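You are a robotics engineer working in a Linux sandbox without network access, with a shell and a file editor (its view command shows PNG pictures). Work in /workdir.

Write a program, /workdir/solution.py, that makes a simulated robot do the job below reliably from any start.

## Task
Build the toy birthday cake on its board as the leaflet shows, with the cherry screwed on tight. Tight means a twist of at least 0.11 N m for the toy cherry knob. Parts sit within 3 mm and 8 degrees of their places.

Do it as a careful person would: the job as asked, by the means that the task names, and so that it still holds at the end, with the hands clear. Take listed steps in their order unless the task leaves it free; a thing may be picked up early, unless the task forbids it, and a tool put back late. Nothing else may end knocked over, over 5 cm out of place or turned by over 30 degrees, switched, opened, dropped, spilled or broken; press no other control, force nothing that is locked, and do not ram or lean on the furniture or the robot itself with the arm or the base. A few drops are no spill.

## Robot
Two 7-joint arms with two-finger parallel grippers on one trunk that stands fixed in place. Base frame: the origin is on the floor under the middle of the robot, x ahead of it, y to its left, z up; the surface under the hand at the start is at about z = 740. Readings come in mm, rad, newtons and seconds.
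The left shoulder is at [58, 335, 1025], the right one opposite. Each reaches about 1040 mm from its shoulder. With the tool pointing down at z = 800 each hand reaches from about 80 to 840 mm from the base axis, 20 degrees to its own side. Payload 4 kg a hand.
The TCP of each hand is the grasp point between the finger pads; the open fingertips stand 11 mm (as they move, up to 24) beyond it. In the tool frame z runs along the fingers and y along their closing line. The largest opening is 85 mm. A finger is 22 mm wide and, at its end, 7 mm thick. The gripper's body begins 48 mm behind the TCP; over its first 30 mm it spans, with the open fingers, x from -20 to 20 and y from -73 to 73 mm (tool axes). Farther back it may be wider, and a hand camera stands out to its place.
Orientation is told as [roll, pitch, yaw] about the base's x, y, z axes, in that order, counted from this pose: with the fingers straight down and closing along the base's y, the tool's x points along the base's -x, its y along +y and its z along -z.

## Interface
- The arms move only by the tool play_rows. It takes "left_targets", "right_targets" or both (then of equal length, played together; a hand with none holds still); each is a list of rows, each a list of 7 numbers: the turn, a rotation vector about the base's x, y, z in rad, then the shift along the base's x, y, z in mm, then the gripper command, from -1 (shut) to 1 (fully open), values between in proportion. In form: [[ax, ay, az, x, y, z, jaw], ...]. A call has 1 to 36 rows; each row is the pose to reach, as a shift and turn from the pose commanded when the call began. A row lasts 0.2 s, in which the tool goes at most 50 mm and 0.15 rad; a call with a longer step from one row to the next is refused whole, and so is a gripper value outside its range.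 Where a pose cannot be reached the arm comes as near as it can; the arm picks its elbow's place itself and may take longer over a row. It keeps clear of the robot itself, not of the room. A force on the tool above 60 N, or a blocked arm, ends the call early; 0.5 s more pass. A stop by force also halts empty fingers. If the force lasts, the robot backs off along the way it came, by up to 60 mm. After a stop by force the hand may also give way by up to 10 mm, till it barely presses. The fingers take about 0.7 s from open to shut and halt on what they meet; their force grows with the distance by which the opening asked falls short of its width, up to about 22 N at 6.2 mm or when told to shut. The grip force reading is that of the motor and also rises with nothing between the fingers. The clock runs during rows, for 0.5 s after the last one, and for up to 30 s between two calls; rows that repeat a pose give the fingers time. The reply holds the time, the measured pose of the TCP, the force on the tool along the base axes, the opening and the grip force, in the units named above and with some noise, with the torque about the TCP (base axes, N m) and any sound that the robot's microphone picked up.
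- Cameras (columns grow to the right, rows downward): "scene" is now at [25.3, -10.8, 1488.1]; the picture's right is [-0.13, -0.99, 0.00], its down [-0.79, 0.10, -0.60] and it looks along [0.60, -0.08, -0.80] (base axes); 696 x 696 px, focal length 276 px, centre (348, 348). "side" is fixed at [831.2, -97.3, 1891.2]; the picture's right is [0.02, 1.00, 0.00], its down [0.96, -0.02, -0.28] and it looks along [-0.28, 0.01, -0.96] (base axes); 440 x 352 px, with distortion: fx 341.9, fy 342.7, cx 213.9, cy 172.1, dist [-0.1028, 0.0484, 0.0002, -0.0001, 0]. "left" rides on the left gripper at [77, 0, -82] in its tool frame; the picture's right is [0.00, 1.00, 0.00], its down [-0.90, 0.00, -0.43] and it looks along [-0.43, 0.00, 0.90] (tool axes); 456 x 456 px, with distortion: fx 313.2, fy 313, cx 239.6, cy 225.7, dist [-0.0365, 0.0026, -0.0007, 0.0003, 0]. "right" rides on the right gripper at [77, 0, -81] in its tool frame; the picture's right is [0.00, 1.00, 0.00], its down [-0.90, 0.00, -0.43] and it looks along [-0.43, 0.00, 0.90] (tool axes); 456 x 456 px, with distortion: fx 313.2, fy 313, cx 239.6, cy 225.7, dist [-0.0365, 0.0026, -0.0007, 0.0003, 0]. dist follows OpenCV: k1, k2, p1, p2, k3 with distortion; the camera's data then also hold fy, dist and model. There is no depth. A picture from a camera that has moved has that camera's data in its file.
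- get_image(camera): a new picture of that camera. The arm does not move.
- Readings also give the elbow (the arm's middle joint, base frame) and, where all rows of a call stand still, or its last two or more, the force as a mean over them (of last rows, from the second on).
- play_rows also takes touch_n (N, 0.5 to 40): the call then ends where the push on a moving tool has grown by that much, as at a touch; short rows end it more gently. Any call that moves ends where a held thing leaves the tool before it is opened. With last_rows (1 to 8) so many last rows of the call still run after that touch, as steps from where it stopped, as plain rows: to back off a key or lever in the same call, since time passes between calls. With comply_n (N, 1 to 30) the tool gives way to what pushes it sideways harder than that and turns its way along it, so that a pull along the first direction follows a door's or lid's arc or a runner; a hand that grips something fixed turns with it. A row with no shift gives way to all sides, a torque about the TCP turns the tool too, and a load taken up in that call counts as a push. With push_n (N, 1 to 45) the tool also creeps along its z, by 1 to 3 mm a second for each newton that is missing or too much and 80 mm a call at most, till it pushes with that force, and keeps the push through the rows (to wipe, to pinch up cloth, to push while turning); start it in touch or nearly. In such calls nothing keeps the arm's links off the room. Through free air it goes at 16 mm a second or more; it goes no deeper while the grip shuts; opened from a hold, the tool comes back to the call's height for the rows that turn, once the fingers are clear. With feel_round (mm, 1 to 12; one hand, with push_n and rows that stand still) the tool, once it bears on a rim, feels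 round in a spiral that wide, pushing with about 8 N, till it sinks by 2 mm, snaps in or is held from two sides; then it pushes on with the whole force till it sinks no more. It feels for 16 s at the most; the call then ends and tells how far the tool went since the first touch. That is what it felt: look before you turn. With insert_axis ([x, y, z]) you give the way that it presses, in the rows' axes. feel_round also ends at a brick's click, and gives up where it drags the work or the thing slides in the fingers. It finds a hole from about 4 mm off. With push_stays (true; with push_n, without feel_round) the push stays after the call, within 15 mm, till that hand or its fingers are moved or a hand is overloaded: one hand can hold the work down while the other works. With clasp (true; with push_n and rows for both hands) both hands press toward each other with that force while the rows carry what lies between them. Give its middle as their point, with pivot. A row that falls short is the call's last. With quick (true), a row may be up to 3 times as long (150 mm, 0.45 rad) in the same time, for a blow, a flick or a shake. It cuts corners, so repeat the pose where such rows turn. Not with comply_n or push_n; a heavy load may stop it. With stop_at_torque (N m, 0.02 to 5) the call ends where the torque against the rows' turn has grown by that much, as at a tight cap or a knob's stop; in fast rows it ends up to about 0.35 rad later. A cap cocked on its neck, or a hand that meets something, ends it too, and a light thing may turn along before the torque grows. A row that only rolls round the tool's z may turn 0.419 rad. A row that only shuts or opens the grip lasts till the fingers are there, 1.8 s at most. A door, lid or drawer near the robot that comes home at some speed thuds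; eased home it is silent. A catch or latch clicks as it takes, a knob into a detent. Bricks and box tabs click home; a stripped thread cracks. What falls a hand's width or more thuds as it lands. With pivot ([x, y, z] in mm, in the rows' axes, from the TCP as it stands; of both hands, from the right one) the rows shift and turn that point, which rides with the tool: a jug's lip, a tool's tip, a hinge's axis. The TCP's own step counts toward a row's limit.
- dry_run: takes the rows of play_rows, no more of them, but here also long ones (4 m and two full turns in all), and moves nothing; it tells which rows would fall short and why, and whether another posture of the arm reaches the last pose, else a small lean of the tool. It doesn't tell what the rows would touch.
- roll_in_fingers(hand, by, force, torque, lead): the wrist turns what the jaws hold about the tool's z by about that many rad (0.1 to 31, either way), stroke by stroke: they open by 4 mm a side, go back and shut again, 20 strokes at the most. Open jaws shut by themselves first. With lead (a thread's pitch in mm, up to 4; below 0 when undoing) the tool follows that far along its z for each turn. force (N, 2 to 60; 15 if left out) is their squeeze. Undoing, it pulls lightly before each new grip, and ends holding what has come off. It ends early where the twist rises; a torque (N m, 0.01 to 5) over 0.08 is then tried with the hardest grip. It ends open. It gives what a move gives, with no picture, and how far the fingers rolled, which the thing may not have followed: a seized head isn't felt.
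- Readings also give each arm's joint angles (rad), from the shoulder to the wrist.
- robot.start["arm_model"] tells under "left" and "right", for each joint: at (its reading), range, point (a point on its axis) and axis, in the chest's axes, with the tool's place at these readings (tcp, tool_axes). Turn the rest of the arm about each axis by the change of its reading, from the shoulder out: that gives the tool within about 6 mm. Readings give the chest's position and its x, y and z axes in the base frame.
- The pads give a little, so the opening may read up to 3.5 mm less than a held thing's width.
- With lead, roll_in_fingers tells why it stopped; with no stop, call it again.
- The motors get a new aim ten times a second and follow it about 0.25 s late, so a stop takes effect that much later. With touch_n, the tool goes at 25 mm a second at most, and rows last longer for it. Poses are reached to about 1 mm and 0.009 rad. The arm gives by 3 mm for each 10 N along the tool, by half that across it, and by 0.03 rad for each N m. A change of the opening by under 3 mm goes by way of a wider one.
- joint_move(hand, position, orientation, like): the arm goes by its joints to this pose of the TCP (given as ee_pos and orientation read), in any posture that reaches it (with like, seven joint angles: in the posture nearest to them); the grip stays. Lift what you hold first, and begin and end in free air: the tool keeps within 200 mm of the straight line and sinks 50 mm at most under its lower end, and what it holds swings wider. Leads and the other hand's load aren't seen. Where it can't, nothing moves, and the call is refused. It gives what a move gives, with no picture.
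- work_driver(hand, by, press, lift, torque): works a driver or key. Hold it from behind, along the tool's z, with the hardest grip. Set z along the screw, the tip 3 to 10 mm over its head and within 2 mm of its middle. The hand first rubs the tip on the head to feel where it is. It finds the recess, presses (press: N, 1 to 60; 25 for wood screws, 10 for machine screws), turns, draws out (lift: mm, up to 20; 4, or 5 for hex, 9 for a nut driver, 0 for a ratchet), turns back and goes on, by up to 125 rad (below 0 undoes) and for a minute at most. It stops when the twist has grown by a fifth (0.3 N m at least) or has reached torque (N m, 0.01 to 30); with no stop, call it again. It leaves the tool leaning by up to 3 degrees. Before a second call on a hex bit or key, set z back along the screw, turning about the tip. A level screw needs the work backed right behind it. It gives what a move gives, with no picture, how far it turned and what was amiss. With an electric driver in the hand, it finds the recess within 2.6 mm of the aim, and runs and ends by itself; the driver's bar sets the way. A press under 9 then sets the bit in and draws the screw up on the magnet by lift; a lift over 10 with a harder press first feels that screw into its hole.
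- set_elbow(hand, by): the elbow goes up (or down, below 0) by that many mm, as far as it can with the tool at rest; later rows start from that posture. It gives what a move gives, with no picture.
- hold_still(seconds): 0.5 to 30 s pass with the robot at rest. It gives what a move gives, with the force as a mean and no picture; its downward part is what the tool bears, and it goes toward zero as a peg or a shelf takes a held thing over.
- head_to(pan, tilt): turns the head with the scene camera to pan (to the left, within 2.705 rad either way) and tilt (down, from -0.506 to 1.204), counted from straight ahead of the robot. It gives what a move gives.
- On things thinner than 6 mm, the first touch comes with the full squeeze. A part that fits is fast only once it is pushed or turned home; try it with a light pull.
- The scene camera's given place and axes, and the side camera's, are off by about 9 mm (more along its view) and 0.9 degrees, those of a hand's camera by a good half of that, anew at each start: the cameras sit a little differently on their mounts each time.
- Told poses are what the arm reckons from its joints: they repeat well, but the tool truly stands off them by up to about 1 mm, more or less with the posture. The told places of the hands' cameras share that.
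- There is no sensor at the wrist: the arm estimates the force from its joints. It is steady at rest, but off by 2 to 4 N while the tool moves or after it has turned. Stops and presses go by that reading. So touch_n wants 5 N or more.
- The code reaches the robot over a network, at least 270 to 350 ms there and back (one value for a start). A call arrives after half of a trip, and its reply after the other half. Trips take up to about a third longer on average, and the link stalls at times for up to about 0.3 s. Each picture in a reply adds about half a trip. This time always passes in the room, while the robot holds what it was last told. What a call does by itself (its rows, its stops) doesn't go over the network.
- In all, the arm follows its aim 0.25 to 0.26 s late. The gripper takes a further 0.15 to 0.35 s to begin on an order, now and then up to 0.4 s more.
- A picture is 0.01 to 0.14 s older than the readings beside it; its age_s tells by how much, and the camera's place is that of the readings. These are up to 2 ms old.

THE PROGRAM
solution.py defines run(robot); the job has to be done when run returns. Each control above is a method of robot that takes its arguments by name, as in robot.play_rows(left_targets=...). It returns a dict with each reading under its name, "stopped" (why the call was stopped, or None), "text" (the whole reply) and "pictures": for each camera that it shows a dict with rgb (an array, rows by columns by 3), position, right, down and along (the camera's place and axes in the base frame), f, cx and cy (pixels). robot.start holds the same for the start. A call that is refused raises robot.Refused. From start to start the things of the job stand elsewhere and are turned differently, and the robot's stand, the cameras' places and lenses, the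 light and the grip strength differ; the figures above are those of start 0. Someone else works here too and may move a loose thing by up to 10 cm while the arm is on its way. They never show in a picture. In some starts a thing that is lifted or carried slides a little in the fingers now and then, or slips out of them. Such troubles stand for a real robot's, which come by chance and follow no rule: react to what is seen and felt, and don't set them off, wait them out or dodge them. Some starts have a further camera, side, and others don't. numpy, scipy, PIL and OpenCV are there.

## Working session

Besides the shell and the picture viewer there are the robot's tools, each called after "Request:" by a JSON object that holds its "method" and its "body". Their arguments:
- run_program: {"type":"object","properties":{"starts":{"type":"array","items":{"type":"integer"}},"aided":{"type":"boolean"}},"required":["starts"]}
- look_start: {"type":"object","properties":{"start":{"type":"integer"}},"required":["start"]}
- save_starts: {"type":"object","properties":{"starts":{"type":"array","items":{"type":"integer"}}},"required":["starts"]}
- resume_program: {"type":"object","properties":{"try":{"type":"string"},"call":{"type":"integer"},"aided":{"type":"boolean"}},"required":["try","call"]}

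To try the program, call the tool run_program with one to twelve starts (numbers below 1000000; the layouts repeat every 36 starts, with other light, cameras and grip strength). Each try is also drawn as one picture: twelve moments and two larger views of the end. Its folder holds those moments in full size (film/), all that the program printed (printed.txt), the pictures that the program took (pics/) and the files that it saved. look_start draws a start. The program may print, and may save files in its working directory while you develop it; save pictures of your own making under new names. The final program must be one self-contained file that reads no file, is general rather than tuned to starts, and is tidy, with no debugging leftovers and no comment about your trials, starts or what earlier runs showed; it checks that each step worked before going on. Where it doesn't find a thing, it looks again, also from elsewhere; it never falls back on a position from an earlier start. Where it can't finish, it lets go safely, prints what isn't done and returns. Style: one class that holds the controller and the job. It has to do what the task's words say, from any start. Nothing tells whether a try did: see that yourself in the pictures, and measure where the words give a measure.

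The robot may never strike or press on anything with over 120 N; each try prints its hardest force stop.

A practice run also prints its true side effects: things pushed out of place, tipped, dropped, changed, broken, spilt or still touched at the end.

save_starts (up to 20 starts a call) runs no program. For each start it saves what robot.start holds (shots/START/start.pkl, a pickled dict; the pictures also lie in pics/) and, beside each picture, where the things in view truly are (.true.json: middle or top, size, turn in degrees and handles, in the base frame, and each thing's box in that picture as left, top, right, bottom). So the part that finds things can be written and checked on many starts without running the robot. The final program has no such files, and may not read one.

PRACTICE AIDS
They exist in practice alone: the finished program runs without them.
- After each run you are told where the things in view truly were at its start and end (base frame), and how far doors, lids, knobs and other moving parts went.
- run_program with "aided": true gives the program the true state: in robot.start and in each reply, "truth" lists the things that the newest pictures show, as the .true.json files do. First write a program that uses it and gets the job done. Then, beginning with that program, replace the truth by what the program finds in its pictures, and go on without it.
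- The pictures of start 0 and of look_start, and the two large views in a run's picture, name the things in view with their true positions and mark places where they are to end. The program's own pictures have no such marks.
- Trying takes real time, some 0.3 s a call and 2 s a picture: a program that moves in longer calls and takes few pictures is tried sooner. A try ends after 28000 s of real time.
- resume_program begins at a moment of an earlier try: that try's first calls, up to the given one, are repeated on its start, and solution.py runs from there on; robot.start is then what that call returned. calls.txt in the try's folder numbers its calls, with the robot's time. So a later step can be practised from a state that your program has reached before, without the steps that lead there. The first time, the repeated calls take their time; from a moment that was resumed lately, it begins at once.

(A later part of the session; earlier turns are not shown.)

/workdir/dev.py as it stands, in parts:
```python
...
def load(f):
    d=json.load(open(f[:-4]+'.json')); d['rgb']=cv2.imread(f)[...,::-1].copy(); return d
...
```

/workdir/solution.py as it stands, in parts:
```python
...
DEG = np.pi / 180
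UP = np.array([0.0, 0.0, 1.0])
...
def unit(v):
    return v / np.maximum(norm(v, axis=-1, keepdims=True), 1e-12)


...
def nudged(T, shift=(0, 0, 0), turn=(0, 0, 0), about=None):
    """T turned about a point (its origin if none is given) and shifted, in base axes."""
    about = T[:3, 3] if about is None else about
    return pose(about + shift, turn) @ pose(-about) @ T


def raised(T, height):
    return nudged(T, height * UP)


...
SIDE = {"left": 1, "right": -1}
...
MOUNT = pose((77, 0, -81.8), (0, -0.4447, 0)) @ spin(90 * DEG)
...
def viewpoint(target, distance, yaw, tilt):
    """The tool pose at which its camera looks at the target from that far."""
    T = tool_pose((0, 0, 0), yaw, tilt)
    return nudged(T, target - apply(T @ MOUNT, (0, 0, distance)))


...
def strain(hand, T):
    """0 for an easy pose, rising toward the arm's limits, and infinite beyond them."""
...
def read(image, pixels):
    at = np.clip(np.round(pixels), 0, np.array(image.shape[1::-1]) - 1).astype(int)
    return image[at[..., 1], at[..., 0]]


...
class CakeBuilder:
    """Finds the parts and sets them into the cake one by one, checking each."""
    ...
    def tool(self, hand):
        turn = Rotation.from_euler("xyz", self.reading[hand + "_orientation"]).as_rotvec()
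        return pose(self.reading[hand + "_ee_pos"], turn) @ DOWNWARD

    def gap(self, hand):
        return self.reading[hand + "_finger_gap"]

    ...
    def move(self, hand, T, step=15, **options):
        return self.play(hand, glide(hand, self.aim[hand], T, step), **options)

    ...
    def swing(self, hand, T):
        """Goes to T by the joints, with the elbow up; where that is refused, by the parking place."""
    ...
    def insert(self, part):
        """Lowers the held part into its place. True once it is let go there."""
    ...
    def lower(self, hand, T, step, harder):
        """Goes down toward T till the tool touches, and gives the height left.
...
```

```bash
cd /workdir && sed -n 1380,1793p solution.py
```

```text
        same, shifted = (fit([view], PLATE + marks, T, doubt, others, (3, 3, 2, 2))
                         for T in (self.board, slid(view, PLATE + marks, self.board, 12, others)[1]))
        found = shifted if shifted.support > same.support + 0.1 else same
        if found.support < DOUBTFUL or apart(found.pose, self.board) > 3:
            return None
        self.board = nudged(self.board, (0.3, 0.3, 0) * (found.pose - self.board)[:3, 3])
        return found.pose

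    def refind_board(self):
        """Finds the board anew, with all that is built on it."""
        views, marks = self.overlook(self.board[:3, 3], 360, (-1, 1)), self.cake()[0]
        _, T = slid(views[0], PLATE[:1], self.board, 130)
        T = fit(views, PLATE, T, doubts(3, 3, 0.1, 0, 0, 0)).pose
        same, moved = (fit(views, PLATE + marks, guess, doubts(3, 3, 0.1, 0, 0, 2))
                       for guess in (self.board, turned_to(views, T, marks)))
        found = moved if moved.support > same.support + 0.02 else same
        if found.support > DOUBTFUL:
            for part in self.parts:
                if part.placed:
                    part.pose = found.pose @ inv(self.board) @ part.pose
            self.board = found.pose

    # ------------------------------------------------------------ taking a part

    def next_part(self):
        return next((part for part in self.parts if not part.placed), None)

    def install(self, part):
        for _ in range(16):
            if part.pose is None:
                self.search(part)
            if self.at_home(part):
                part.placed = self.make_fast(part)
                if part.placed:
                    return
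                self.lose(part)
                self.refind_board()
                continue
            taking, stopover = self.plan(part)
            if taking is None:
                print(f"The {part.name} seems to lie out of reach.")
                self.lose(part)
            elif not self.take(part, taking):
                continue
            elif stopover is not None:
                self.put_aside(stopover)
            elif self.insert(part):
                self.check_seat(part, taking.hand)
        raise RuntimeError(f"the {part.name} could not be made fast in its place")

    def free_spots(self, part):
        """A few spots with room round them where both hands can work."""
        spots = self.bare[(self.bare[:, 0] > 370) & (self.bare[:, 0] < 640)]
        room = cKDTree(self.obstacles(part)[:, :2]).query(spots[:, :2])[0]
        worth, chosen = np.minimum(room, 85) - 0.07 * abs(spots[:, 1]), []
        for spot in spots[np.argsort(-worth)[:400]]:
            if len(chosen) < 4 and all(norm(spot - other) > 90 for other in chosen):
                chosen.append(np.r_[spot[:2], self.table])
        return chosen

    def plan(self, part):
        """How to take a part (None if it can't be), and where to put it for a new grasp if need be."""
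        kind, obstacles = part.kind, self.obstacles(part)
        takings = grasps(kind, part.pose, self.floor(part), obstacles, False)
        for taking, miss in product(takings, part.misses):
            taking.cost += 5 * (taking.grip is miss.grip and abs(taking.tool[:, 1] @ miss.tool[:, 1]) > 0.8)
        settings = grasps(kind, self.goal(part), self.table, obstacles, True)
        plans = [(*cheapest(takings, settings), None)]
        upright = lean_of(part.pose) < 45 * DEG
        for rest in kind.rests[:1] if upright else kind.rests + [TIPPED] * (kind.shape is CHERRY):
            # A part that stands on its pin falls over easily.
            bother = 12 if kind.entry == PIN and not lean_of(rest) else 6
            if min(plans, key=first)[0] < bother + (1 if upright else 6):
                continue
            yaws = np.arange(0, 6.28 if lean_of(rest) else kind.step or DEG, 40 * DEG)
            for spot, yaw in product(self.free_spots(part), yaws):
                stopover = spin(yaw, spot) @ rest
                there = grasps(kind, stopover, self.table, obstacles, False)
                cost, taking = cheapest(takings, there)
                onward = min(cheapest(there, settings)[0], 16 * lean_of(rest) or np.inf)
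                plans.append((cost + bother + onward, taking, stopover))
        _, taking, stopover = min(plans, key=first)
        return taking, stopover

    def floor(self, part):
        """The height of what a loose part lies on."""
        return max(self.table, apply(part.pose, part.kind.cloud)[:, 2].min() - 1)

    def hover(self, hand, T):
        """The lowest pose over T at which the jaws can open wide for a look."""
        obstacles = near(self.obstacles(), T[:3, 3], 250)
        ways = [within_reach(hand, nudged(T, lift * approach_of(T))) for lift in range(50, 160, 15)]
        return next((P for P in ways if hand_clearance(P, FULL_GAP, obstacles) > 10), ways[-1])

    def take(self, part, taking):
        """Looks at a part afresh, grips it and lifts it. True if it is in the hand."""
        hand, width, planned = taking.hand, taking.grip.width, part.pose
        self.travel(hand, self.hover(hand, taking.tool), FULL_GAP)
        if not self.confirm(part, self.look(hand)):
            return False
        T = part.pose @ inv(planned) @ taking.tool
        T = raised(T, max(self.floor(part) + 1.5 - pad_bottom(T, width), 0))
        above = nudged(T, 50 * approach_of(T))
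        self.opening[hand] = width + ROUND_PART
        self.play(hand, [self.aim[hand]] + glide(hand, self.aim[hand], above, 20))
        if self.move(hand, T, 5, touch_n=8) or norm((self.tool(hand) - T)[:3, 3]) < 3.5:
            self.set_jaws(hand, width - SQUEEZE)
            if -(5 if taking.grip.places else 7) < self.gap(hand) - width < 3:
                held = inv(self.tool(hand)) @ part.pose
                held[1, 3] = (inv(T) @ part.pose)[1, 3]
                self.hold, part.felt_amiss = Record(hand=hand, part=part, width=width, pose=held), False
                self.play(hand, glide(hand, self.aim[hand], raised(self.aim[hand], 18), 6)
                          + glide(hand, raised(self.aim[hand], 18), raised(T, 50), 16))
                if not self.still_held():
                    part.misses.append(taking)
                return self.hold is not None
            self.set_jaws(hand, width + ROUND_PART)
        part.misses.append(taking)
        self.move(hand, above)
        self.lose(part)
        return False

    def still_held(self):
        """False, and the part is given up for lost, once the jaws have closed on nothing."""
        if not self.hold:
            return False
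        if self.reading["stopped"]:
            self.reading = self.robot.hold_still(seconds=0.5)
        hold, gap = self.hold, self.gap(self.hold.hand)
        if gap < max(hold.width - 9, 4):
            hold.part.pose, self.hold = self.tool(hold.hand) @ hold.pose, None
            print(f"The {hold.part.name} slipped out of the fingers.")
            self.lose(hold.part)
        elif gap + 3.5 < hold.width < 15:
            # The core or a candle has slid down till the fingers hold it by its thin top.
            gripped = apply(inv(hold.pose), fingertip(gap) * UP)[2]
            hold.pose, hold.width = hold.pose @ pose((gripped + 10 - hold.part.kind.height) * UP), gap
        return self.hold is not None

    def gauge_hold(self, view):
        """Updates from a view how the part sits in the fingers. False if that is left in doubt."""
        hold = self.hold
        shape, T = hold.part.kind.shape, view.tool @ hold.pose
        grip = view.tool @ pose((0, 0, fingertip(hold.width) - 8))
        grip[:3, 2] = approach_of(grip)
        grip[:3, 0] = np.cross(grip[:3, 1], grip[:3, 2])
        firm = fit([view], shape, T, doubts(0.8, 0.3, 0.2, 0, 0.3, 1), grip=grip)
        moves, guesses = lattice((6, 0, 16), 0.7), []
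        for pitch in np.arange(-30, 31, 5) * DEG:
            turned = nudged(T, turn=pitch * grip[:3, 1], about=grip[:3, 3])
            fits = slide(view, outline(view, shape, turned, held=True), moves @ grip[:3, :3].T)
            fits *= 1 - 0.04 * abs(moves[:, 0]) - 0.2 * abs(pitch)
            guesses.append((fits.max(), nudged(turned, grip[:3, :3] @ moves[fits.argmax()])))
        starts = [firm.pose] + [guess for _, guess in sorted(guesses, key=first)[-3:]]
        slipped = max((fit([view], shape, start, doubts(0.5, 0.3, 3, 0, 3, 1), grip=grip)
                       for start in starts), key=support_of)
        found = slipped if slipped.support > firm.support + (0.06 if shape is SLICE else 0.15) else firm
        hold.pose = inv(view.tool) @ found.pose
        if shape is CHERRY:
            # One view of a ball does not tell a slide downward from one sideways.
            return norm(middle_of(hold.part.kind, found.pose - T)) < 2.5
        return shape is not SLICE or found.support > 0.45

    # ------------------------------------------------------------ setting a part

    def goal(self, part, board=None):
        """Where a part belongs: its seat, centred on the part that it goes onto."""
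        T = (self.board if board is None else board) @ part.seat
        if part.host is not None:
            T[:2, 3] = part.host.pose[:2, 3]
        return T

    def alike(self, goal):
        """The tool poses that bring the held part to a goal, or to a pose that looks the same."""
        step = (self.hold.part.kind.step or 7.5 * DEG) if lean_of(goal) < 45 * DEG else 2 * np.pi
        return [goal @ spin(yaw) @ inv(self.hold.pose) for yaw in np.arange(0, 6.28, step)]

    def nearest(self, goal):
        return min(self.alike(goal), key=lambda T: norm(turn_between(T, self.aim[self.hold.hand])))

    def setting(self, goal, lift):
        """(cost, tool pose) of the best way to bring the held part to a goal."""
        hold, obstacles = self.hold, near(self.obstacles(), goal[:3, 3], 230)
        roll = posture(hold.hand, self.aim[hold.hand])[6]
        return min(((effort(hold.hand, T, hold.width + LET_GO, lift, obstacles)
                     + 0.15 * abs(posture(hold.hand, T)[6] - roll)
                     + 100 * (hand_bottom(T, hold.width) < self.table + 3), T)
                    for T in self.alike(goal)), key=first)

    def let_go(self):
        hand, part = self.hold.hand, self.hold.part
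        part.pose, opening, self.hold = self.tool(hand) @ self.hold.pose, self.hold.width + LET_GO, None
        self.set_jaws(hand, opening)

    def put_aside(self, goal=None):
        """Sets the held part down on the table: at the goal, or else at the best free spot."""
        hand, part = self.hold.hand, self.hold.part
        goals = [goal] if goal is not None else [
            spin(yaw * DEG, spot) @ rest
            for spot in self.free_spots(part) for yaw in range(0, 360, 45) for rest in part.kind.rests]
        ways = [(*self.setting(goal, 30), lean_of(goal)) for goal in goals]
        _, T, _ = min(ways, key=lambda way: way[0] + 10 * way[2])
        self.travel(hand, raised(T, 30))
        if not self.still_held():
            return
        if part.kind.shape is not CHERRY:
            goal = T @ self.hold.pose
            self.gauge_hold(self.look(hand))
            if hand_bottom(goal @ inv(self.hold.pose), self.hold.width) > self.table + 3:
                T = goal @ inv(self.hold.pose)
        self.move(hand, raised(T, 20))
        if not self.move(hand, T, 4, touch_n=6):
            left = self.aim[hand][2, 3] - T[2, 3]
            self.move(hand, raised(self.aim[hand], -min(left, 2.5)), 2, touching=True)
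        if self.still_held():
            self.let_go()
            if lean_of(part.pose) < 10 * DEG:
                part.pose = spin(yaw_of(part.pose), (*part.pose[:2, 3], self.table))
            elif lean_of(part.pose) < 45 * DEG:
                self.lose(part)
            self.move(hand, nudged(self.aim[hand], 50 * approach_of(T)))

    def line_up(self, part):
        """Brings the held part over its place and looks. The tool pose that seats it, or None."""
        hand, lift = self.hold.hand, part.kind.entry + 18
        for attempt in range(4):
            cost, T = self.setting(self.goal(part), lift)
            if cost > 45:
                break
            self.travel(hand, raised(T, lift))
            if not self.still_held():
                return None
            view = self.look(hand)
            if not self.gauge_hold(view):
                break
            if part.kind.shape is SLICE and upside_down([view], part.kind, view.tool @ self.hold.pose):
                self.hold.pose = self.hold.pose @ TURNED_OVER
                break
            board = self.board_in(view)
            if board is None and attempt == 0:
                self.refind_board()
                if not self.still_held():
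                    return None
                continue
            if part.host is not None:
                self.refit(part.host, view)
            T = self.nearest(self.goal(part, board))
            if apart(T, view.tool) < 6 and norm(turn_between(T, view.tool)) < 6 * DEG:
                return T
        self.put_aside()
        return None

    def refit(self, part, view):
        """Updates the pose of a part in the cake, within the play that it has there."""
        found = fit([view], part.kind.shape, part.pose, doubts(0.4, 0.4, 0, 0, 0, 1.5),
                    self.known(part), (4, 3, 2, 2))
        if found.support > 0.35 and apart(found.pose, self.board @ part.seat) < 2.5:
            part.pose = found.pose

    def insert(self, part):
        """Lowers the held part into its place. True once it is let go there."""
        for _ in range(3 if part.kind.entry == PIN else 2):
            T = self.line_up(part)
            if T is not None and self.feel_in(raised(T, THREAD) if part.kind.shape is CHERRY else T):
                self.let_go()
                return True
            if self.still_held():
                self.refind_board()
            if not self.still_held():
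                return False
        self.put_aside()
        if part.pose is not None:
            self.lose(part)
        return False

    def lower(self, hand, T, step, harder):
        """Goes down toward T till the tool touches, and gives the height left.

        If that lies within the range harder, it first tries once more with more force.
        """
        for force in (7, 12):
            arrived = self.move(hand, T, step, touch_n=force, touching=True)
            left = self.tool(hand)[2, 3] - T[2, 3]
            if arrived or not harder[0] < left < harder[1] or (self.hold and not self.still_held()):
                break
        return left

    def lead_in(self, T):
        """Lowers a slice between its neighbours, a little outward where the gap is wider, to over its peg.

        Gives the height left.
        """
        hand, wide = self.hold.hand, nudged(T, 4 * self.goal(self.hold.part)[:3, 0])
        self.move(hand, raised(wide, TIER + 4), 8)
        return PEG + 2 + self.lower(hand, raised(wide, PEG + 2), 3, (0, 0))

    def feel_in(self, T):
        """Lowers the tool to T. Where the held part snags, tries round the spot where it got deepest."""
        hand, entry = self.hold.hand, self.hold.part.kind.entry
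        # A part on a pin tips in the fingers when it is pressed on the mouth of its hole.
        pinned = entry == PIN
        axes = np.array([unit(np.cross(T[:3, 1], UP)), T[:3, 1]])
        left = self.lead_in(T) if self.hold.part.kind is KINDS["pink slice"] else entry
        centre, deepest, tried = np.array([0.5 * pinned, 0]), np.inf, []
        while len(tried) < (7 if pinned else 11):
            offsets = [at for at in centre + FEELING if all(norm(at - other) > 0.6 for other in tried)]
            if not offsets:
                break
            tried.append(offsets[0])
            goal = nudged(T, offsets[0] @ axes)
            start = raised(goal, 4 + (left if norm(offsets[0] - centre) < 2 else max(left, entry)))
            free = raised(self.aim[hand], max(start[2, 3] - self.aim[hand][2, 3], 0))
            self.play(hand, glide(hand, self.aim[hand], free, 8) + glide(hand, free, start, 8))
            left = 1 + self.lower(hand, raised(goal, 1), 2 if pinned else 3, (0, 8 if pinned else np.inf))
            if not self.still_held():
                return False
            if left < (7 if pinned else 4):
                self.move(hand, raised(goal, max(left - 3.5, -1)), 2, touching=True)
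                return True
            if left < deepest - (2.5 if pinned else 0.8):
                centre, deepest = offsets[0], left
        self.move(hand, raised(self.aim[hand], max(entry + 12 - left, 5)), 8)
        return False

    def at_home(self, part):
        off, loose = inv(self.goal(part)) @ part.pose, THREAD * (part.kind.shape is CHERRY)
        return (norm(off[:2, 3]) < 3 and -3 < off[2, 3] < 3 + loose and lean_of(off) < 6 * DEG
                and abs(wrap(yaw_of(off), part.kind.step or DEG)) < 7 * DEG)

    def home_sighting(self, views, part):
        """How well the views show a part in its place; the cherry may be anywhere on its thread."""
        heights = np.linspace(0, THREAD, 4) if part.kind.shape is CHERRY else [0]
        return max((sighting(views, part.kind, raised(self.goal(part), z), doubts(0.7, 0.7, 0.1, 0, 0, 2),
                             self.known(part)) for z in heights), key=support_of)

    def check_seat(self, part, hand):
        """Looks at a part that was let go, and gives it up for lost unless it plainly sits in its place."""
        self.move(hand, self.hover(hand, self.aim[hand]))
        self.set_jaws(hand, FULL_GAP)
        view, goal = self.look(hand), self.goal(part)
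        home = self.home_sighting([view], part)
        free = max((sighting([view], part.kind, raised(goal, z), doubts(2, 2, 4, 4, 4, 4), self.known(part))
                    for z in (0, 6, 12)), key=support_of)
        part.pose = home.pose
        least = 0.4 if part.kind.shape is BERRY else max(SURE, 0.62 * free.support)
        if home.likeness < least or not self.at_home(part):
            self.lose(part)

    # ------------------------------------------------------------ making a part fast

    def make_fast(self, part):
        """The last touch to a part that was seen in its place. False if it does not feel right."""
        if part.kind.shape is CHERRY:
            return self.screw(part)
        return part.kind.shape is not BERRY or self.press(part)

    def press(self, berry):
        """Presses a berry home with the shut fingers, and feels by its height that it has not fallen."""
        tip = apply(self.goal(berry), berry.kind.height * UP)
        obstacles, ways = near(self.obstacles(berry), tip, 230), []
        for hand, yaw, tilt in product(SIDE, np.arange(0, 360, 15) * DEG, (0, -15 * DEG)):
            T = tool_pose(tip, yaw, tilt) @ pose(-fingertip(0) * UP)
            roll = posture(hand, T)[6] - posture(hand, self.aim[hand])[6]
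            cost = effort(hand, T, 0, 30, obstacles) + 0.15 * abs(roll) + (hand != self.working)
            ways.append((cost, hand, T))
        _, hand, T = min(ways, key=first)
        self.travel(hand, raised(T, 20), 0)
        height = self.lower(hand, raised(T, -5), 2, (7, np.inf)) - 5
        self.move(hand, raised(T, 20))
        berry.felt_amiss = not -3.5 < height < 2
        return not berry.felt_amiss

    def screw(self, cherry):
        """Rolls the cherry down the stud. True once it is down and has stopped a hard twist three times."""
        width, goal = cherry.kind.grips[0].width, self.goal(cherry)
        place = apply(goal, (4.5 + fingertip(width)) * UP)
        over = {hand: tool_pose(place, bearing(hand, place) + np.pi) for hand in SIDE}
        hand = min(SIDE, key=lambda hand: strain(hand, over[hand]) + (hand != self.working))
        self.travel(hand, raised(over[hand], 45), width + ROUND_PART)
        turns, stops = 0.0, 0
        for _ in range(20):
            if not self.move(hand, over[hand], 10):
                return False
            if stops == 3:
                return self.ease_back(cherry, hand, turns)
            self.reading = self.robot.roll_in_fingers(hand=hand, by=2 * np.pi, lead=PITCH,
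                                                      torque=TIGHT * (2.5 if turns < 8 else 1.6))
            rolled, why = self.reading["fingers rolled"], str(self.reading["stopped"])
            turns += rolled / (2 * np.pi)
            stops = (stops * (rolled < 1) + 1) * ("twist" in why)
            self.aim[hand] = self.tool(hand)
            wrist = self.reading[hand + "_joint angles"][6]
            if abs(wrist) > 1.5:
                self.play(hand, [nudged(self.aim[hand], turn=SIDE[hand] * wrist / 2 * UP)])
            if "nothing" in why:
                break
        self.set_jaws(hand, width + ROUND_PART)
        return False

    def ease_back(self, cherry, hand, turns):
        """Turns cherry and core back from the end of the core's play. True if the cherry is fully down."""
        width, goal = cherry.kind.grips[0].width, self.goal(cherry)
        self.set_jaws(hand, width - SQUEEZE)
        self.move(hand, nudged(self.aim[hand], turn=4.5 * DEG * UP), touching=True)
        self.set_jaws(hand, width + ROUND_PART)
        view = self.look(hand)
        found = max((fit([view], CHERRY, raised(goal, z), doubts(0.4, 0.4, 3, 0, 0, 0), grip=goal)
                     for z in (0, 3, THREAD)), key=support_of)
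        cherry.pose = goal
        return min(found.pose[2, 3] - goal[2, 3], THREAD + 2 - PITCH * turns) < 3


def run(robot):
    CakeBuilder(robot).run()
```

```bash
cd /workdir && ls runs/033_start128 runs/035_start128; cat runs/033_start128/printed.txt | head -40; echo ---; cat runs/035_start128/printed.txt | head -40; echo; head -3 runs/033_start128/calls.txt; sed -n 760,800p runs/033_start128/calls.txt | cut -c1-260; cat resume.txt; cat pinstat.py; cat build.sh; ls src
```

```text
runs/033_start128:
calls.txt
film
film.png
pics
printed.txt
solution.py

runs/035_start128:
calls.txt
film
film.png
log.txt
pics
printed.txt
solution.py
Looking for the jam disc.
Looking for the jam disc.
Looking for the jam disc.
Looking for the cream disc.
Looking for the sponge disc.
The berry slipped out of the fingers.
Looking for the berry.
The berry slipped out of the fingers.
Looking for the berry.
Looking for the berry.
Stopped: the berry was not found
Not done: berry, candle, candle, candle
---

1 7.2 s joint_move
2 8.2 s play_rows
3 15.1 s joint_move
760 1728.1 s hold_still
761 1729.7 s play_rows
762 1732.8 s play_rows
763 1734.0 s play_rows
764 1734.3 s get_image
765 1739.0 s play_rows
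766 1740.3 s play_rows
767 1740.6 s get_image
768 1749.4 s play_rows
769 1751.8 s play_rows
770 1752.1 s get_image
771 1754.1 s play_rows
772 1756.0 s play_rows
773 1757.3 s hold_still
774 1758.5 s play_rows
775 1760.5 s play_rows
776 1761.8 s hold_still
777 1763.0 s play_rows
778 1765.2 s play_rows
779 1766.5 s hold_still
780 1767.7 s play_rows
781 1769.7 s play_rows
782 1771.0 s hold_still
783 1772.4 s play_rows
784 1774.4 s play_rows
785 1775.9 s hold_still
786 1777.1 s play_rows
787 1779.0 s play_rows
788 1780.2 s hold_still
789 1781.4 s play_rows
790 1784.1 s play_rows
791 1785.4 s hold_still
792 1786.6 s play_rows
793 1789.7 s play_rows
794 1790.9 s play_rows
795 1791.3 s get_image
796 1796.8 s play_rows
797 1798.0 s play_rows
798 1798.3 s get_image
799 1805.8 s play_rows
800 1807.6 s play_rows
030_start108
from dev import *
vec=lambda s:np.array([float(x) for x in s.split()])
rows=[]
for d in sorted(sum([glob.glob('runs/%s*'%a) for a in sys.argv[1:]],[])):
    fs=[f for f in sorted(glob.glob(d+'/pics/*.png'),key=lambda f:int(f.split('/')[-1].split('_')[0])) if '/000_' not in f and 'scene' not in f]
    txt=open(d+'/log.txt').read(); fs=fs[-txt.count(' pic p'):]; st=pickle.load(open(d+'/states.pkl','rb'))
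    name='';cur=None
    for l in txt.split('\n'):
        if l.startswith('====='): name=l.split()[1]
        if name not in('berry','candle'): continue
        m=re.match(r'  hold p(\d+) (\S+) \[(.*?)\] (\S+) (\S+) \[(.*?)\] (\S+) (\w*)',l)
        if m:
            j=json.load(open(fs[int(m.group(1))-1][:-4]+'.json')); told=pose(j['position']); told[:3,:3]=np.array([j['right'],j['down'],j['along']]).T; T=told@inv(MOUNT)
            ax=unit(np.cross(T[:3,1],UP)); cur=dict(run=d[5:8]+'_'+d[14:],n=name[0]+m.group(1),hand=fs[int(m.group(1))-1].split('_')[-1][0],hold=vec(m.group(3))[0],sl=bool(m.group(8)),out=ax[:2]@unit((T-st[0]['board'])[:2,3]),tilt=np.arcsin(T[:3,2]@ax)/DEG,ax=ax,ay=T[:3,1],pre=None)
        m=re.match(r'  board p\d+ sup (\S+) seen \S+ \[(.*?)\]',l)
        if m and cur: cur['board']=vec(m.group(2))@cur['ax']; cur['by']=vec(m.group(2))@cur['ay']
        m=re.match(r'  host sup (\S+) seen (\S+) \[(.*?)\]',l)
        if m and cur: cur['host']=vec(m.group(3))@cur['ax']; cur['hy']=vec(m.group(3))@cur['ay']; cur['seen']=float(m.group(2)); cur['hz']=vec(m.group(3))[2]
        m=re.match(r' +\. [\d.]+ (.) (\d+) \[(.*?)\] e \[(.*?)\] F \[(.*?)\] Tz \S+ gap (\S+) f (\S+) 7',l)
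        if m and cur and 'host' in cur:
            e=vec(m.group(4)); cur['snag']=e[2]>4; cur['e']=e@cur['ax']; cur['ey']=e[:2]@cur['ay'][:2]; cur['z']=e[2]+1; rows.append(cur); cur=None
rows=[r for r in rows if not r['sl']]
for sn in (1,0):
    for r in sorted([r for r in rows if r['snag']==sn],key=lambda r:r['out']):
        if sn: print(r['run'],r['n'],r['hand'],*['%s %5.1f'%(k,r[k]) for k in('out','tilt','hold','board','host','seen','hy','e','ey','z')])
    for o in (1,-1):
        R=[r for r in rows if r['snag']==sn and r['out']*o>0]
        print('snag',sn,'out',o,len(R),*['%s %.2f±%.2f'%(k,np.mean([r[k] for r in R]),np.std([r[k] for r in R])) for k in('tilt','hold','board','host','hy','e','ey')])
#!/bin/bash
cd /workdir
if [ "$1" = final ]; then cat src/*.py | grep -v '# dbg$' > solution.py; else cat src/*.py dbg.py > solution.py; fi
python3 -c "import solution" && wc -l solution.py
a_geo.py
b_vision.py
c_plan.py
d_job.py
```

```bash
cd /workdir; cat t8.py; cat dev.py | head -60
```

```text
from dev import *
run='033_start128'; C=pickle.load(open('v/c128.pkl','rb'))
st=pickle.load(open('shots/128/start.pkl','rb'))
off={}
for h in SIDE:
    T=pose(st[h+'_ee_pos'],Rotation.from_euler('xyz',st[h+'_orientation']).as_rotvec())@DOWNWARD
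    off[h]=(inv(view_of(st['pictures'][h]).camera)@T@MOUNT)[:3,3]
print(off)
tint={}
for h in SIDE:
    vs=[view_of(load(f),85.2,off[h]) for f in pics(run,h)[:3]]; vs=[vs[1],vs[0],vs[2]]
    C[h]=calibrate(vs,C[h].board); tint[h]=table_tint(vs,C[h].board); print(h,C[h].board[:3,3],(inv(MOUNT)@C[h].fix)[:3,3])
def get(n,gap):
    f=glob.glob(f'runs/{run}/pics/{n:03d}_*.png')[0]; h='left' if 'left' in f else 'right'
    return paint(mount(view_of(load(f),gap,off[h]),C[h].fix),tint[h])
board=C['right'].board; board=spin(30*DEG,board[:3,3])
sl=[(SLICE,board@s) for s in SLOTS]; core=board@pose((0,0,30))
seat=board@raised(SLOTS[0],TIER-PIN); ims=[]
for n in (767,769,794,801,826,832,858,861,907,933,940,966,972,999,1002,1121):
    v=get(n,22); tip=apply(v.tool,(0,0,fingertip(22)-8))
    print(n,'tool',v.tool[:3,3].round(1),'lean %.1f'%(lean_of(v.tool@DOWNWARD)/DEG),'tip-seat',(tip-seat[:3,3]).round(1))
    over=norm((tip-seat[:3,3])[:2])<15
    ims.append(crop(v,tip,[(BERRY,raised(seat,32))]*int(over),half=36,size=380)); cv2.putText(ims[-1],str(n),(5,22),0,.8,(255,255,0),2)
sheet([(255*(i/255)**.75).astype('u1') for i in ims],4)
import glob,json,sys,time,pickle
for f in sorted(glob.glob('/workdir/src/*.py')): exec(compile(open(f).read(),f,'exec'))
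np.set_printoptions(suppress=True,precision=2,linewidth=200)
def load(f):
    d=json.load(open(f[:-4]+'.json')); d['rgb']=cv2.imread(f)[...,::-1].copy(); return d
_view_of=view_of
def view_of(p,gap=None,off=(0,0,0)):
    v=_view_of(p); v.tool=v.camera@pose(off)@inv(MOUNT); v.gap=gap; return v
def pics(run,h): return [f for f in sorted(glob.glob(f'/workdir/runs/{run}/pics/*_{h}.png'),key=lambda f:int(f.split('/')[-1].split('_')[0])) if '/000_' not in f]
BOARDS={13:(686,8),22:(622,-80),5:(614,-56),15:(646,60),34:(622,148),3:(594,60)}
def draw(v,items,sc=2,gamma=.7):
    im=cv2.resize((255*(np.clip(v.tone**2-10,0,255)/255)**gamma).astype('u1')[...,::-1],None,fx=sc,fy=sc,interpolation=cv2.INTER_CUBIC)
    for sh,T,*o in items:
        for p in outline(v,sh,T,held=True).pixels: cv2.circle(im,tuple(int(x) for x in (p+.5)*sc),0 if sc<1.5 else 1,o[0] if o else (0,255,0),-1)
    return im
def sheet(ims,cols,f='/workdir/v/a.png'):
    ims=list(ims)
    while len(ims)%cols: ims.append(ims[0]*0)
    cv2.imwrite(f,np.vstack([np.hstack(ims[i:i+cols]) for i in range(0,len(ims),cols)]))
def survey(s,h):
    c=pickle.load(open('/workdir/v/cal.pkl','rb'))[s,h]
    vs=[mount(view_of(load(f),85.2),c.fix) for f in pics(f'005_start{s}',h)]; t=table_tint(vs,c.board)
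    return [paint(v,t) for v in vs],c.board
PAL=dict(blue=(255,80,0),red=(0,0,255),pink=(200,130,255),yellow=(0,200,255),white=(255,255,255),brown=(20,50,110),table=(60,120,60))
def cmap(v):
    im=np.zeros((*v.hand.shape,3),'u1')
    for k,m in v.colours.items(): im[m]=PAL[k]
    return im
def truth(s):
    out=[]
    for t in json.load(open(f'/workdir/shots/{s%36}/pics/000_scene.true.json'))['things']:
        n=[k for k in KINDS if all(w in t['name'] for w in k.split())][0]; c=np.array(t['centre'],float)
        if 'slice' in n: c[:2]+=2.5*np.array([np.cos(t['yaw']*DEG),np.sin(t['yaw']*DEG)])
        out.append((n,c,t['yaw']))
    return out
def crop(v,p,items,half=45,size=240,cm=False):
    c=project(v,p); sc=size/(2*half*scale_at(v,p)); M=np.array([[sc,0,size/2-sc*c[0]],[0,sc,size/2-sc*c[1]]])
    src=cmap(v) if cm else (255*(np.clip(v.tone**2-10,0,255)/255)**.7).astype('u1')[...,::-1]
    im=cv2.warpAffine(np.ascontiguousarray(src),M,(size,size),flags=cv2.INTER_NEAREST if cm else cv2.INTER_CUBIC)
    for sh,T,*o in items:
        for q in outline(v,sh,T,held=True).pixels: cv2.circle(im,tuple(int(x+.5) for x in M@[*q,1]),1,o[0] if o else (0,255,0),-1)
    return im
NAMES=['chocolate slice']*3+['pink slice']*3+['core','sponge disc','jam disc','cream disc','sponge disc','icing disc','cherry']+['berry']*3+['candle']*3
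def judge(s,names,res):
    tr=truth(s); out=[]
    for n,r in zip(names,res):
        if r is None: out.append(n[:4]+':NONE'); continue
        m=middle_of(r.kind,r.pose); d,nm=min((norm(c[:2]-m[:2]),nm) for nm,c,y in tr)
        out.append('%s %.2f/%d%s:%s'%(n[:3],r.belief,len(r.views),'L%d'%(lean_of(r.pose)/DEG) if lean_of(r.pose)>.8 else 'z%d'%round(r.pose[2,3]-740) if n=='candle' else '',('%.0f'%d if nm==n else 'WRONG'+nm[:4]) if d<15 else '(%d,%d)'%tuple(m[:2])))
    return ' | '.join(out)
import re
def runviews(run):
    """name -> loader"""
    d=f'/workdir/runs/{run}'; st=pickle.load(open(d+'/states.pkl','rb'))
    fs=[f for f in sorted(glob.glob(d+'/pics/*.png'),key=lambda f:int(f.split('/')[-1].split('_')[0])) if '/000_' not in f and 'scene' not in f]
    ps=re.findall(r'pic (p\d+) (\w+) ([\d.]+)',open(d+'/log.txt').read()); fs=fs[-len(ps):]
    def get(n):
        name,h,gap=ps[n-1]; assert h in fs[n-1],(fs[n-1],h)
        v=paint(mount(view_of(load(fs[n-1]),float(gap),np.mean(st[-1]['offsets'][h],0) if 'offsets' in st[0] else (0,0,0)),(np.eye(4) if 'offsets' in st[0] else MOUNT)@st[0]['fix'][h]),st[0]['tint'][h]); v.name=name; return v
    return get,st
```

```bash
cd /workdir && ls runs/033_start128/pics | grep png | sort -n | awk -F_ '$1>735' | tr '\n' ' '; OMP_NUM_THREADS=1 python3 t8.py | tail -18; tail -45 runs/035_start128/solution.py; python3 -c "
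import json;d=json.load(open('shots/128/pics/000_scene.true.json'))
for t in d['things']:
    if 'berry' in t['name'] or 'board' in t['name']: print(t)"
```

```text
755_right.png 760_left.png 767_left.png 769_left.png 794_left.png 798_left.png 801_left.png 826_left.png 829_left.png 832_left.png 858_left.png 861_left.png 869_left.png 872_left.png 875_left.png 883_right.png 891_right.png 900_left.png 907_left.png 933_left.png 937_left.png 940_left.png 966_left.png 969_left.png 972_left.png 999_left.png 1002_left.png 1011_left.png 1014_left.png 1017_left.png 1020_left.png 1023_left.png 1026_left.png 1029_left.png 1032_left.png 1037_right.png 1040_right.png 1044_right.png 1047_right.png 1050_right.png 1053_right.png 1056_right.png 1059_right.png 1063_right.png 1066_right.png 1069_right.png 1072_right.png 1075_right.png 1078_right.png 1081_right.png 1084_right.png 1089_left.png 1092_left.png 1095_left.png 1098_left.png 1101_left.png 1105_left.png 1108_left.png 1111_left.png 1114_left.png 1121_left.png 1128_left.png 1135_left.png 1142_left.png 1149_left.png 1156_left.png 1159_left.png 1162_left.png 1167_left.png 1170_left.png 1173_left.png 1176_left.png 1179_left.png 1184_right.png 1187_right.png 1190_right.png 1193_right.png 1196_right.png 1199_right.png 1202_right.png 1205_right.png 1210_left.png 1213_left.png 1216_left.png 1220_left.png 1223_left.png 1226_left.png 1230_left.png 1233_left.png 1238_right.png 1241_right.png 1244_right.png 1247_right.png 1253_right.png 1256_right.png 1259_right.png 1262_right.png left [670.67  -1.15 740.92] [-2.94  2.39  0.84]
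right [670.29   0.03 740.39] [-0.88 -5.46 -9.55]
767 tool [718.5  32.9 865. ] lean 37.7 tip-seat [-0.4 -3.2 59.7]
769 tool [718.4  31.4 861.3] lean 29.1 tip-seat [ 0.1 -2.8 54.6]
794 tool [665.2 -29.8 993.8] lean 10.1 tip-seat [-50.8 -59.2 185.3]
801 tool [718.3  31.3 861.3] lean 29.2 tip-seat [-0.  -2.9 54.6]
826 tool [664.3 -30.  993.4] lean 9.9 tip-seat [-51.6 -59.3 184.9]
832 tool [718.1  31.1 861. ] lean 29.0 tip-seat [-0.3 -3.  54.4]
858 tool [664.4 -30.4 992.7] lean 10.1 tip-seat [-51.6 -59.8 184.3]
861 tool [692.2  21.3 992.8] lean 9.9 tip-seat [-21.5  -3.9 184.3]
907 tool [717.1  38.4 863.2] lean 45.0 tip-seat [ 0.8  0.3 59.3]
933 tool [663.8 -30.6 993.5] lean 10.2 tip-seat [-52.3 -60.  185. ]
940 tool [716.4  39.5 863.3] lean 45.2 tip-seat [ 0.1  1.4 59.4]
966 tool [663.7 -31.8 992.7] lean 10.1 tip-seat [-52.4 -61.2 184.3]
972 tool [716.5  39.6 863.5] lean 45.0 tip-seat [ 0.1  1.5 59.6]
999 tool [663.9 -30.6 993.4] lean 9.6 tip-seat [-52.  -59.8 184.9]
1002 tool [691.8  21.2 993.9] lean 9.8 tip-seat [-21.9  -4.  185.4]
1121 tool [714.7  24.3 865.4] lean 7.7 tip-seat [ 0.5 -1.3 56.8]
import numpy as np
def run(robot):
    out=open('log.txt','w')
    def show(tag,r):
        print(tag,r['clock'],r['right_ee_pos'],r['right_orientation'],'F',r['right_ft_force'],'T',r['right_ft_torque'],r['right_finger_gap'],r['right_finger_force'],r['right_joint angles'],r['right_elbow'],r['stopped'],file=out,flush=True)
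    show('start',robot.start); print(robot.start['text'],file=out)
    show('still',robot.hold_still(seconds=1)); robot.get_image(camera='right'); robot.get_image(camera='scene')
    jaw=2*43/85.2-1
    def go(x,y,z,n=3): 
        r=robot.play_rows(right_targets=[[0,0,0,x,y,z,jaw]]*n); show((x,y,z),r); return r
    for ax in (0,1):
        for d in (1,1,-3,-1,2):
            go(*(np.eye(3)[ax]*d).tolist())
    for k in range(10):
        r=go(0,0,-2)
        if r['right_ft_force'][2]>20: break
    robot.get_image(camera='right'); robot.get_image(camera='scene')
    try: robot.get_image(camera='side')
    except Exception as e: print(e)
{'name': 'toy berry', 'centre': [446.0, 226.0, 761.0], 'size': [22.0, 22.0, 42.0], 'yaw': 94.0, 'tilt': 0, 'foot_top_z': [740.0, 782.0], 'box': [259, 379, 268, 389]}
{'name': 'toy berry', 'centre': [945.0, 237.0, 761.0], 'size': [22.0, 22.0, 42.0], 'yaw': 6.0, 'tilt': 0, 'foot_top_z': [740.0, 782.0], 'box': [276, 259, 283, 269]}
```

```bash
cd /workdir && cat >> t8.py <<'E'
pickle.dump(dict(fix={h:C[h].fix for h in SIDE},tint=tint,off=off,board=board),open('v/s128.pkl','wb'))
E
OMP_NUM_THREADS=1 python3 t8.py >/dev/null; python3 - <<'E'
import pickle,numpy as np
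s=pickle.load(open('/workdir/v/s128.pkl','rb'))
def r(x): return {k:r(v) for k,v in x.items()} if isinstance(x,dict) else np.asarray(x,float).tolist()
src=open('/workdir/old/final_032.py').read()
src+='''

S=%r
def run(robot):
    np.set_printoptions(suppress=True,precision=2,linewidth=200)
    out=open('log.txt','w')
    def log(*a): print(*a,file=out,flush=True)
    class R:
        def __getattr__(s,k): return getattr(robot,k)
    rb=R(); rb.start=robot.hold_still(seconds=0.5)
    b=CakeBuilder(rb)
    b.fix={h:np.array(S['fix'][h]) for h in SIDE}; b.tint={h:np.array(S['tint'][h],np.float32) for h in SIDE}
    b.offsets={h:[np.array(S['off'][h])]*10 for h in SIDE}; b.board=np.array(S['board']); b.opening['left']=22-13
    def tr(tag,cam='left'):
        r=robot.get_image(camera=cam)
        log(tag,'tool',b.tool('left')[:3,3],'gap',b.gap('left'),'F',b.reading['left_ft_force'])
        for t in (r['truth']['things'] if isinstance(r['truth'],dict) else r['truth']):
            if norm(np.array(t['centre'][:2])-(716,25))<12 or 'board' in t['name']: log('    ',{k:v for k,v in t.items() if k not in('box','size')})
    T=b.tool('left'); log(T); log(b.reading['left_joint angles'])
    tr('hover')
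    pin=np.array([716,25,832.])
    for yaw in (-90,-125,-160):
        V=viewpoint(pin,260,yaw*DEG+np.pi,35*DEG); log('view',V[:3,3],strain('right',V))
        if strain('right',V)<np.inf:
            b.swing('right',raised(V,90)); b.move('right',V); tr('side','right'); b.move('right',raised(V,90))
    axes=np.array([unit(np.cross(T[:3,1],UP)),T[:3,1]]); log(axes)
    T0=raised(T,-32)
    for o in [(0.5,0),(-2.3,0),(-4.5,0),(-6.5,0),(3.3,0),(5,0),(7,0),(0,3),(0,-3)]:
        g=nudged(T0,np.array(o)@axes)
        b.move('left',raised(g,19),8)
        left=1+b.lower('left',raised(g,1),2,(0,8)); tr('o %%s left %%.1f'%%(o,left))
        if left<5: break
        b.move('left',raised(b.aim['left'],5),8)
'''%r(s)
open('/workdir/solution.py','w').write(src)
E
python3 - <<'E'
import sys; sys.path.insert(0,'/workdir')
from solution import *
np.set_printoptions(suppress=True,precision=2)
import json
j=json.load(open('/workdir/runs/033_start128/pics/769_left.json')); print(j['position'],j['right'],j['along'])
pin=np.array([716,25,832.])
for yaw in (-60,-90,-125,-160):
    V=viewpoint(pin,260,yaw*DEG+np.pi,35*DEG); print(V[:3,3],(V@MOUNT)[:3,3],strain('right',V),strain('right',raised(V,90)))
E
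```

```text
[711.3, 5.0, 970.6] [-0.9641, 0.2657, 0.0018] [-0.0187, -0.0611, -0.998]
[774.13 -75.68 937.27] [ 829.12 -170.94  960.11] inf inf
[716.   -91.25 937.27] [ 716.   -201.25  960.11] 0.0 0.24416223723326308
[649.32 -70.23 937.27] [ 586.23 -160.33  960.11] 0.0 0.0
[606.76 -14.76 937.27] [503.4  -52.38 960.11] 0.49243716560751727 0.16958074188611413
```

Request:
{"method": "resume_program", "body": {"try": "033_start128", "call": 770, "aided": true}}

```text
start 128: the program ran to its end; ended at 1647 s after 58 calls; force stops 0; side effects: cake top2 is still touched; picture: runs/036_start128/film.png
truly, at the start (base frame, mm): chocolate toy slice middle [548.0, 163.0, 758.0], turned 101.0 degrees; pink toy slice middle [609.0, -191.0, 758.0], turned 0.0 degrees; chocolate toy slice middle [529.0, 399.0, 758.0], turned -76.0 degrees; pink toy slice middle [440.0, -40.0, 758.0], turned 7.0 degrees; chocolate toy slice middle [429.0, 70.0, 758.0], turned -113.0 degrees; pink toy slice middle [560.0, 289.0, 758.0], turned -83.0 degrees; six-sided toy cake core middle [584.0, -422.0, 793.0], turned -9.0 degrees; toy sponge disc middle [566.0, -297.0, 747.0], turned -35.0 degrees; toy jam disc middle [766.0, -231.0, 744.0], turned -127.0 degrees; toy cream disc middle [679.0, -406.0, 744.0], turned -89.0 degrees; toy sponge disc middle [660.0, -282.0, 747.0], turned 177.0 degrees; toy icing disc middle [796.0, -369.0, 746.0], turned 69.0 degrees; toy berry middle [446.0, 226.0, 761.0], turned 94.0 degrees; toy candle middle [764.0, 357.0, 783.0], turned -88.0 degrees; toy berry middle [945.0, 237.0, 761.0], turned 6.0 degrees; toy candle middle [766.0, 277.0, 783.0], turned -88.0 degrees
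truly, at the end (base frame, mm): chocolate toy slice middle [669.0, -51.0, 788.0], turned -90.0 degrees; pink toy slice middle [625.0, -26.0, 788.0], turned -152.0 degrees; chocolate toy slice middle [714.0, 26.0, 788.0], turned 33.0 degrees; pink toy slice middle [714.0, -25.0, 788.0], turned -32.0 degrees; chocolate toy slice middle [625.0, 26.0, 788.0], turned 152.0 degrees; pink toy slice middle [669.0, 52.0, 788.0], turned 89.0 degrees; six-sided toy cake core middle [694.0, 0.0, 837.0], turned 41.0 degrees; toy sponge disc middle [687.0, 0.0, 832.0], turned -18.0 degrees; toy jam disc middle [696.0, 0.0, 838.0], turned -32.0 degrees; toy cream disc middle [612.0, 22.0, 810.0], turned 20.0 degrees; toy sponge disc middle [660.0, -282.0, 747.0], turned 177.0 degrees; toy icing disc middle [796.0, -369.0, 746.0], turned 69.0 degrees; toy berry middle [446.0, 226.0, 761.0], turned 94.0 degrees; toy candle middle [764.0, 364.0, 783.0], turned -89.0 degrees; toy berry middle [724.0, 116.0, 767.0], turned -47.0 degrees; toy candle middle [766.0, 284.0, 783.0], turned -89.0 degrees
```

```bash
cd /workdir && cp solution.py exp5.py && cp old/final_032.py solution.py; d=$(ls -d runs/* | tail -1); echo $d; cat $d/log.txt; ls $d/pics | grep png | tail -20
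```

```text
runs/036_start128
[[  0.25  -0.95  -0.21 728.9 ]
 [ -0.63   0.    -0.77 127.5 ]
 [  0.73   0.32  -0.6  800.8 ]
 [  0.     0.     0.     1.  ]]
[-0.045, 1.597, 0.272, 0.054, -1.164, 1.777, 1.412]
hover tool [728.9 127.5 800.8] gap 21.4 F [0.9, 0.5, 0.1]
     {'name': 'chocolate toy slice', 'centre': [714.0, 26.0, 788.0], 'yaw': 33.0, 'tilt': 0, 'foot_top_z': [770.0, 806.0]}
view [716.   -91.25 937.27] 0.0
side tool [728.9 127.4 801.1] gap 21.4 F [1.0, -0.1, 0.8]
     {'name': 'chocolate toy slice', 'centre': [714.0, 26.0, 788.0], 'yaw': 33.0, 'tilt': 0, 'foot_top_z': [770.0, 806.0]}
view [649.32 -70.23 937.27] 0.0
side tool [728.9 127.3 801.3] gap 21.4 F [0.8, 1.1, -0.5]
     {'name': 'chocolate toy slice', 'centre': [714.0, 26.0, 788.0], 'yaw': 33.0, 'tilt': 0, 'foot_top_z': [770.0, 806.0]}
view [606.76 -14.76 937.27] 0.49243716560751727
side tool [729.  127.5 801.3] gap 21.4 F [-1.0, -0.5, 0.2]
     {'name': 'chocolate toy slice', 'centre': [714.0, 26.0, 788.0], 'yaw': 33.0, 'tilt': 0, 'foot_top_z': [770.0, 806.0]}
[[ 0.    1.   -0.  ]
 [-0.95  0.    0.32]]
o (0.5, 0) left 8.1 tool [730.8 128.  776.9] gap 21.4 F [1.6, 0.3, 8.8]
     {'name': 'chocolate toy slice', 'centre': [714.0, 26.0, 788.0], 'yaw': 33.0, 'tilt': 0, 'foot_top_z': [770.0, 806.0]}
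o (-2.3, 0) left 10.1 tool [728.3 125.9 778.9] gap 21.4 F [-2.2, -1.0, 3.0]
     {'name': 'chocolate toy slice', 'centre': [714.0, 26.0, 788.0], 'yaw': 33.0, 'tilt': 0, 'foot_top_z': [770.0, 806.0]}
o (-4.5, 0) left 16.2 tool [729.1 123.9 785. ] gap 21.4 F [0.0, 0.8, 0.2]
     {'name': 'chocolate toy slice', 'centre': [714.0, 26.0, 788.0], 'yaw': 33.0, 'tilt': 0, 'foot_top_z': [770.0, 806.0]}
o (-6.5, 0) left 17.5 tool [729.6 122.9 786.3] gap 21.4 F [1.0, -0.2, 0.2]
     {'name': 'chocolate toy slice', 'centre': [714.0, 26.0, 788.0], 'yaw': 33.0, 'tilt': 0, 'foot_top_z': [770.0, 806.0]}
o (3.3, 0) left 7.9 tool [730.2 130.1 776.7] gap 21.4 F [-1.0, -2.6, 8.6]
     {'name': 'chocolate toy slice', 'centre': [714.0, 26.0, 788.0], 'yaw': 33.0, 'tilt': 0, 'foot_top_z': [770.0, 806.0]}
o (5, 0) left 7.5 tool [728.9 131.8 776.3] gap 21.4 F [-3.8, -1.2, 8.1]
     {'name': 'chocolate toy slice', 'centre': [714.0, 26.0, 788.0], 'yaw': 33.0, 'tilt': 0, 'foot_top_z': [770.0, 806.0]}
o (7, 0) left 7.6 tool [729.2 134.5 776.4] gap 21.4 F [-0.4, 1.2, 9.3]
     {'name': 'chocolate toy slice', 'centre': [714.0, 26.0, 788.0], 'yaw': 33.0, 'tilt': 0, 'foot_top_z': [770.0, 806.0]}
o (0, 3) left 6.9 tool [728.2 127.7 776.7] gap 21.4 F [1.2, 0.0, 7.4]
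     {'name': 'chocolate toy slice', 'centre': [714.0, 26.0, 788.0], 'yaw': 33.0, 'tilt': 0, 'foot_top_z': [770.0, 806.0]}
o (0, -3) left 10.0 tool [729.5 127.7 777.8] gap 21.4 F [-0.6, -0.5, 2.3]
     {'name': 'chocolate toy slice', 'centre': [714.0, 26.0, 788.0], 'yaw': 33.0, 'tilt': 0, 'foot_top_z': [770.0, 806.0]}
833_left.png
835_left.png
839_right.png
844_right.png
849_right.png
855_left.png
859_left.png
863_left.png
867_left.png
872_left.png
877_left.png
882_left.png
887_left.png
891_left.png
```

```bash
cd /workdir && for d in runs/032_start* runs/033_start*; do cmp -s solution.py $d/solution.py && echo same || echo DIFFERS $d; done | sort | uniq -c; grep -nE 'open\(|pickle|truth|imwrite|dbg|json' solution.py; mkdir -p /tmp/alone && cp solution.py /tmp/alone/ && cd /tmp/alone && python3 -c "import solution; print('imports alone:', callable(solution.run))"
```

```text
     24 same
imports alone: True
```

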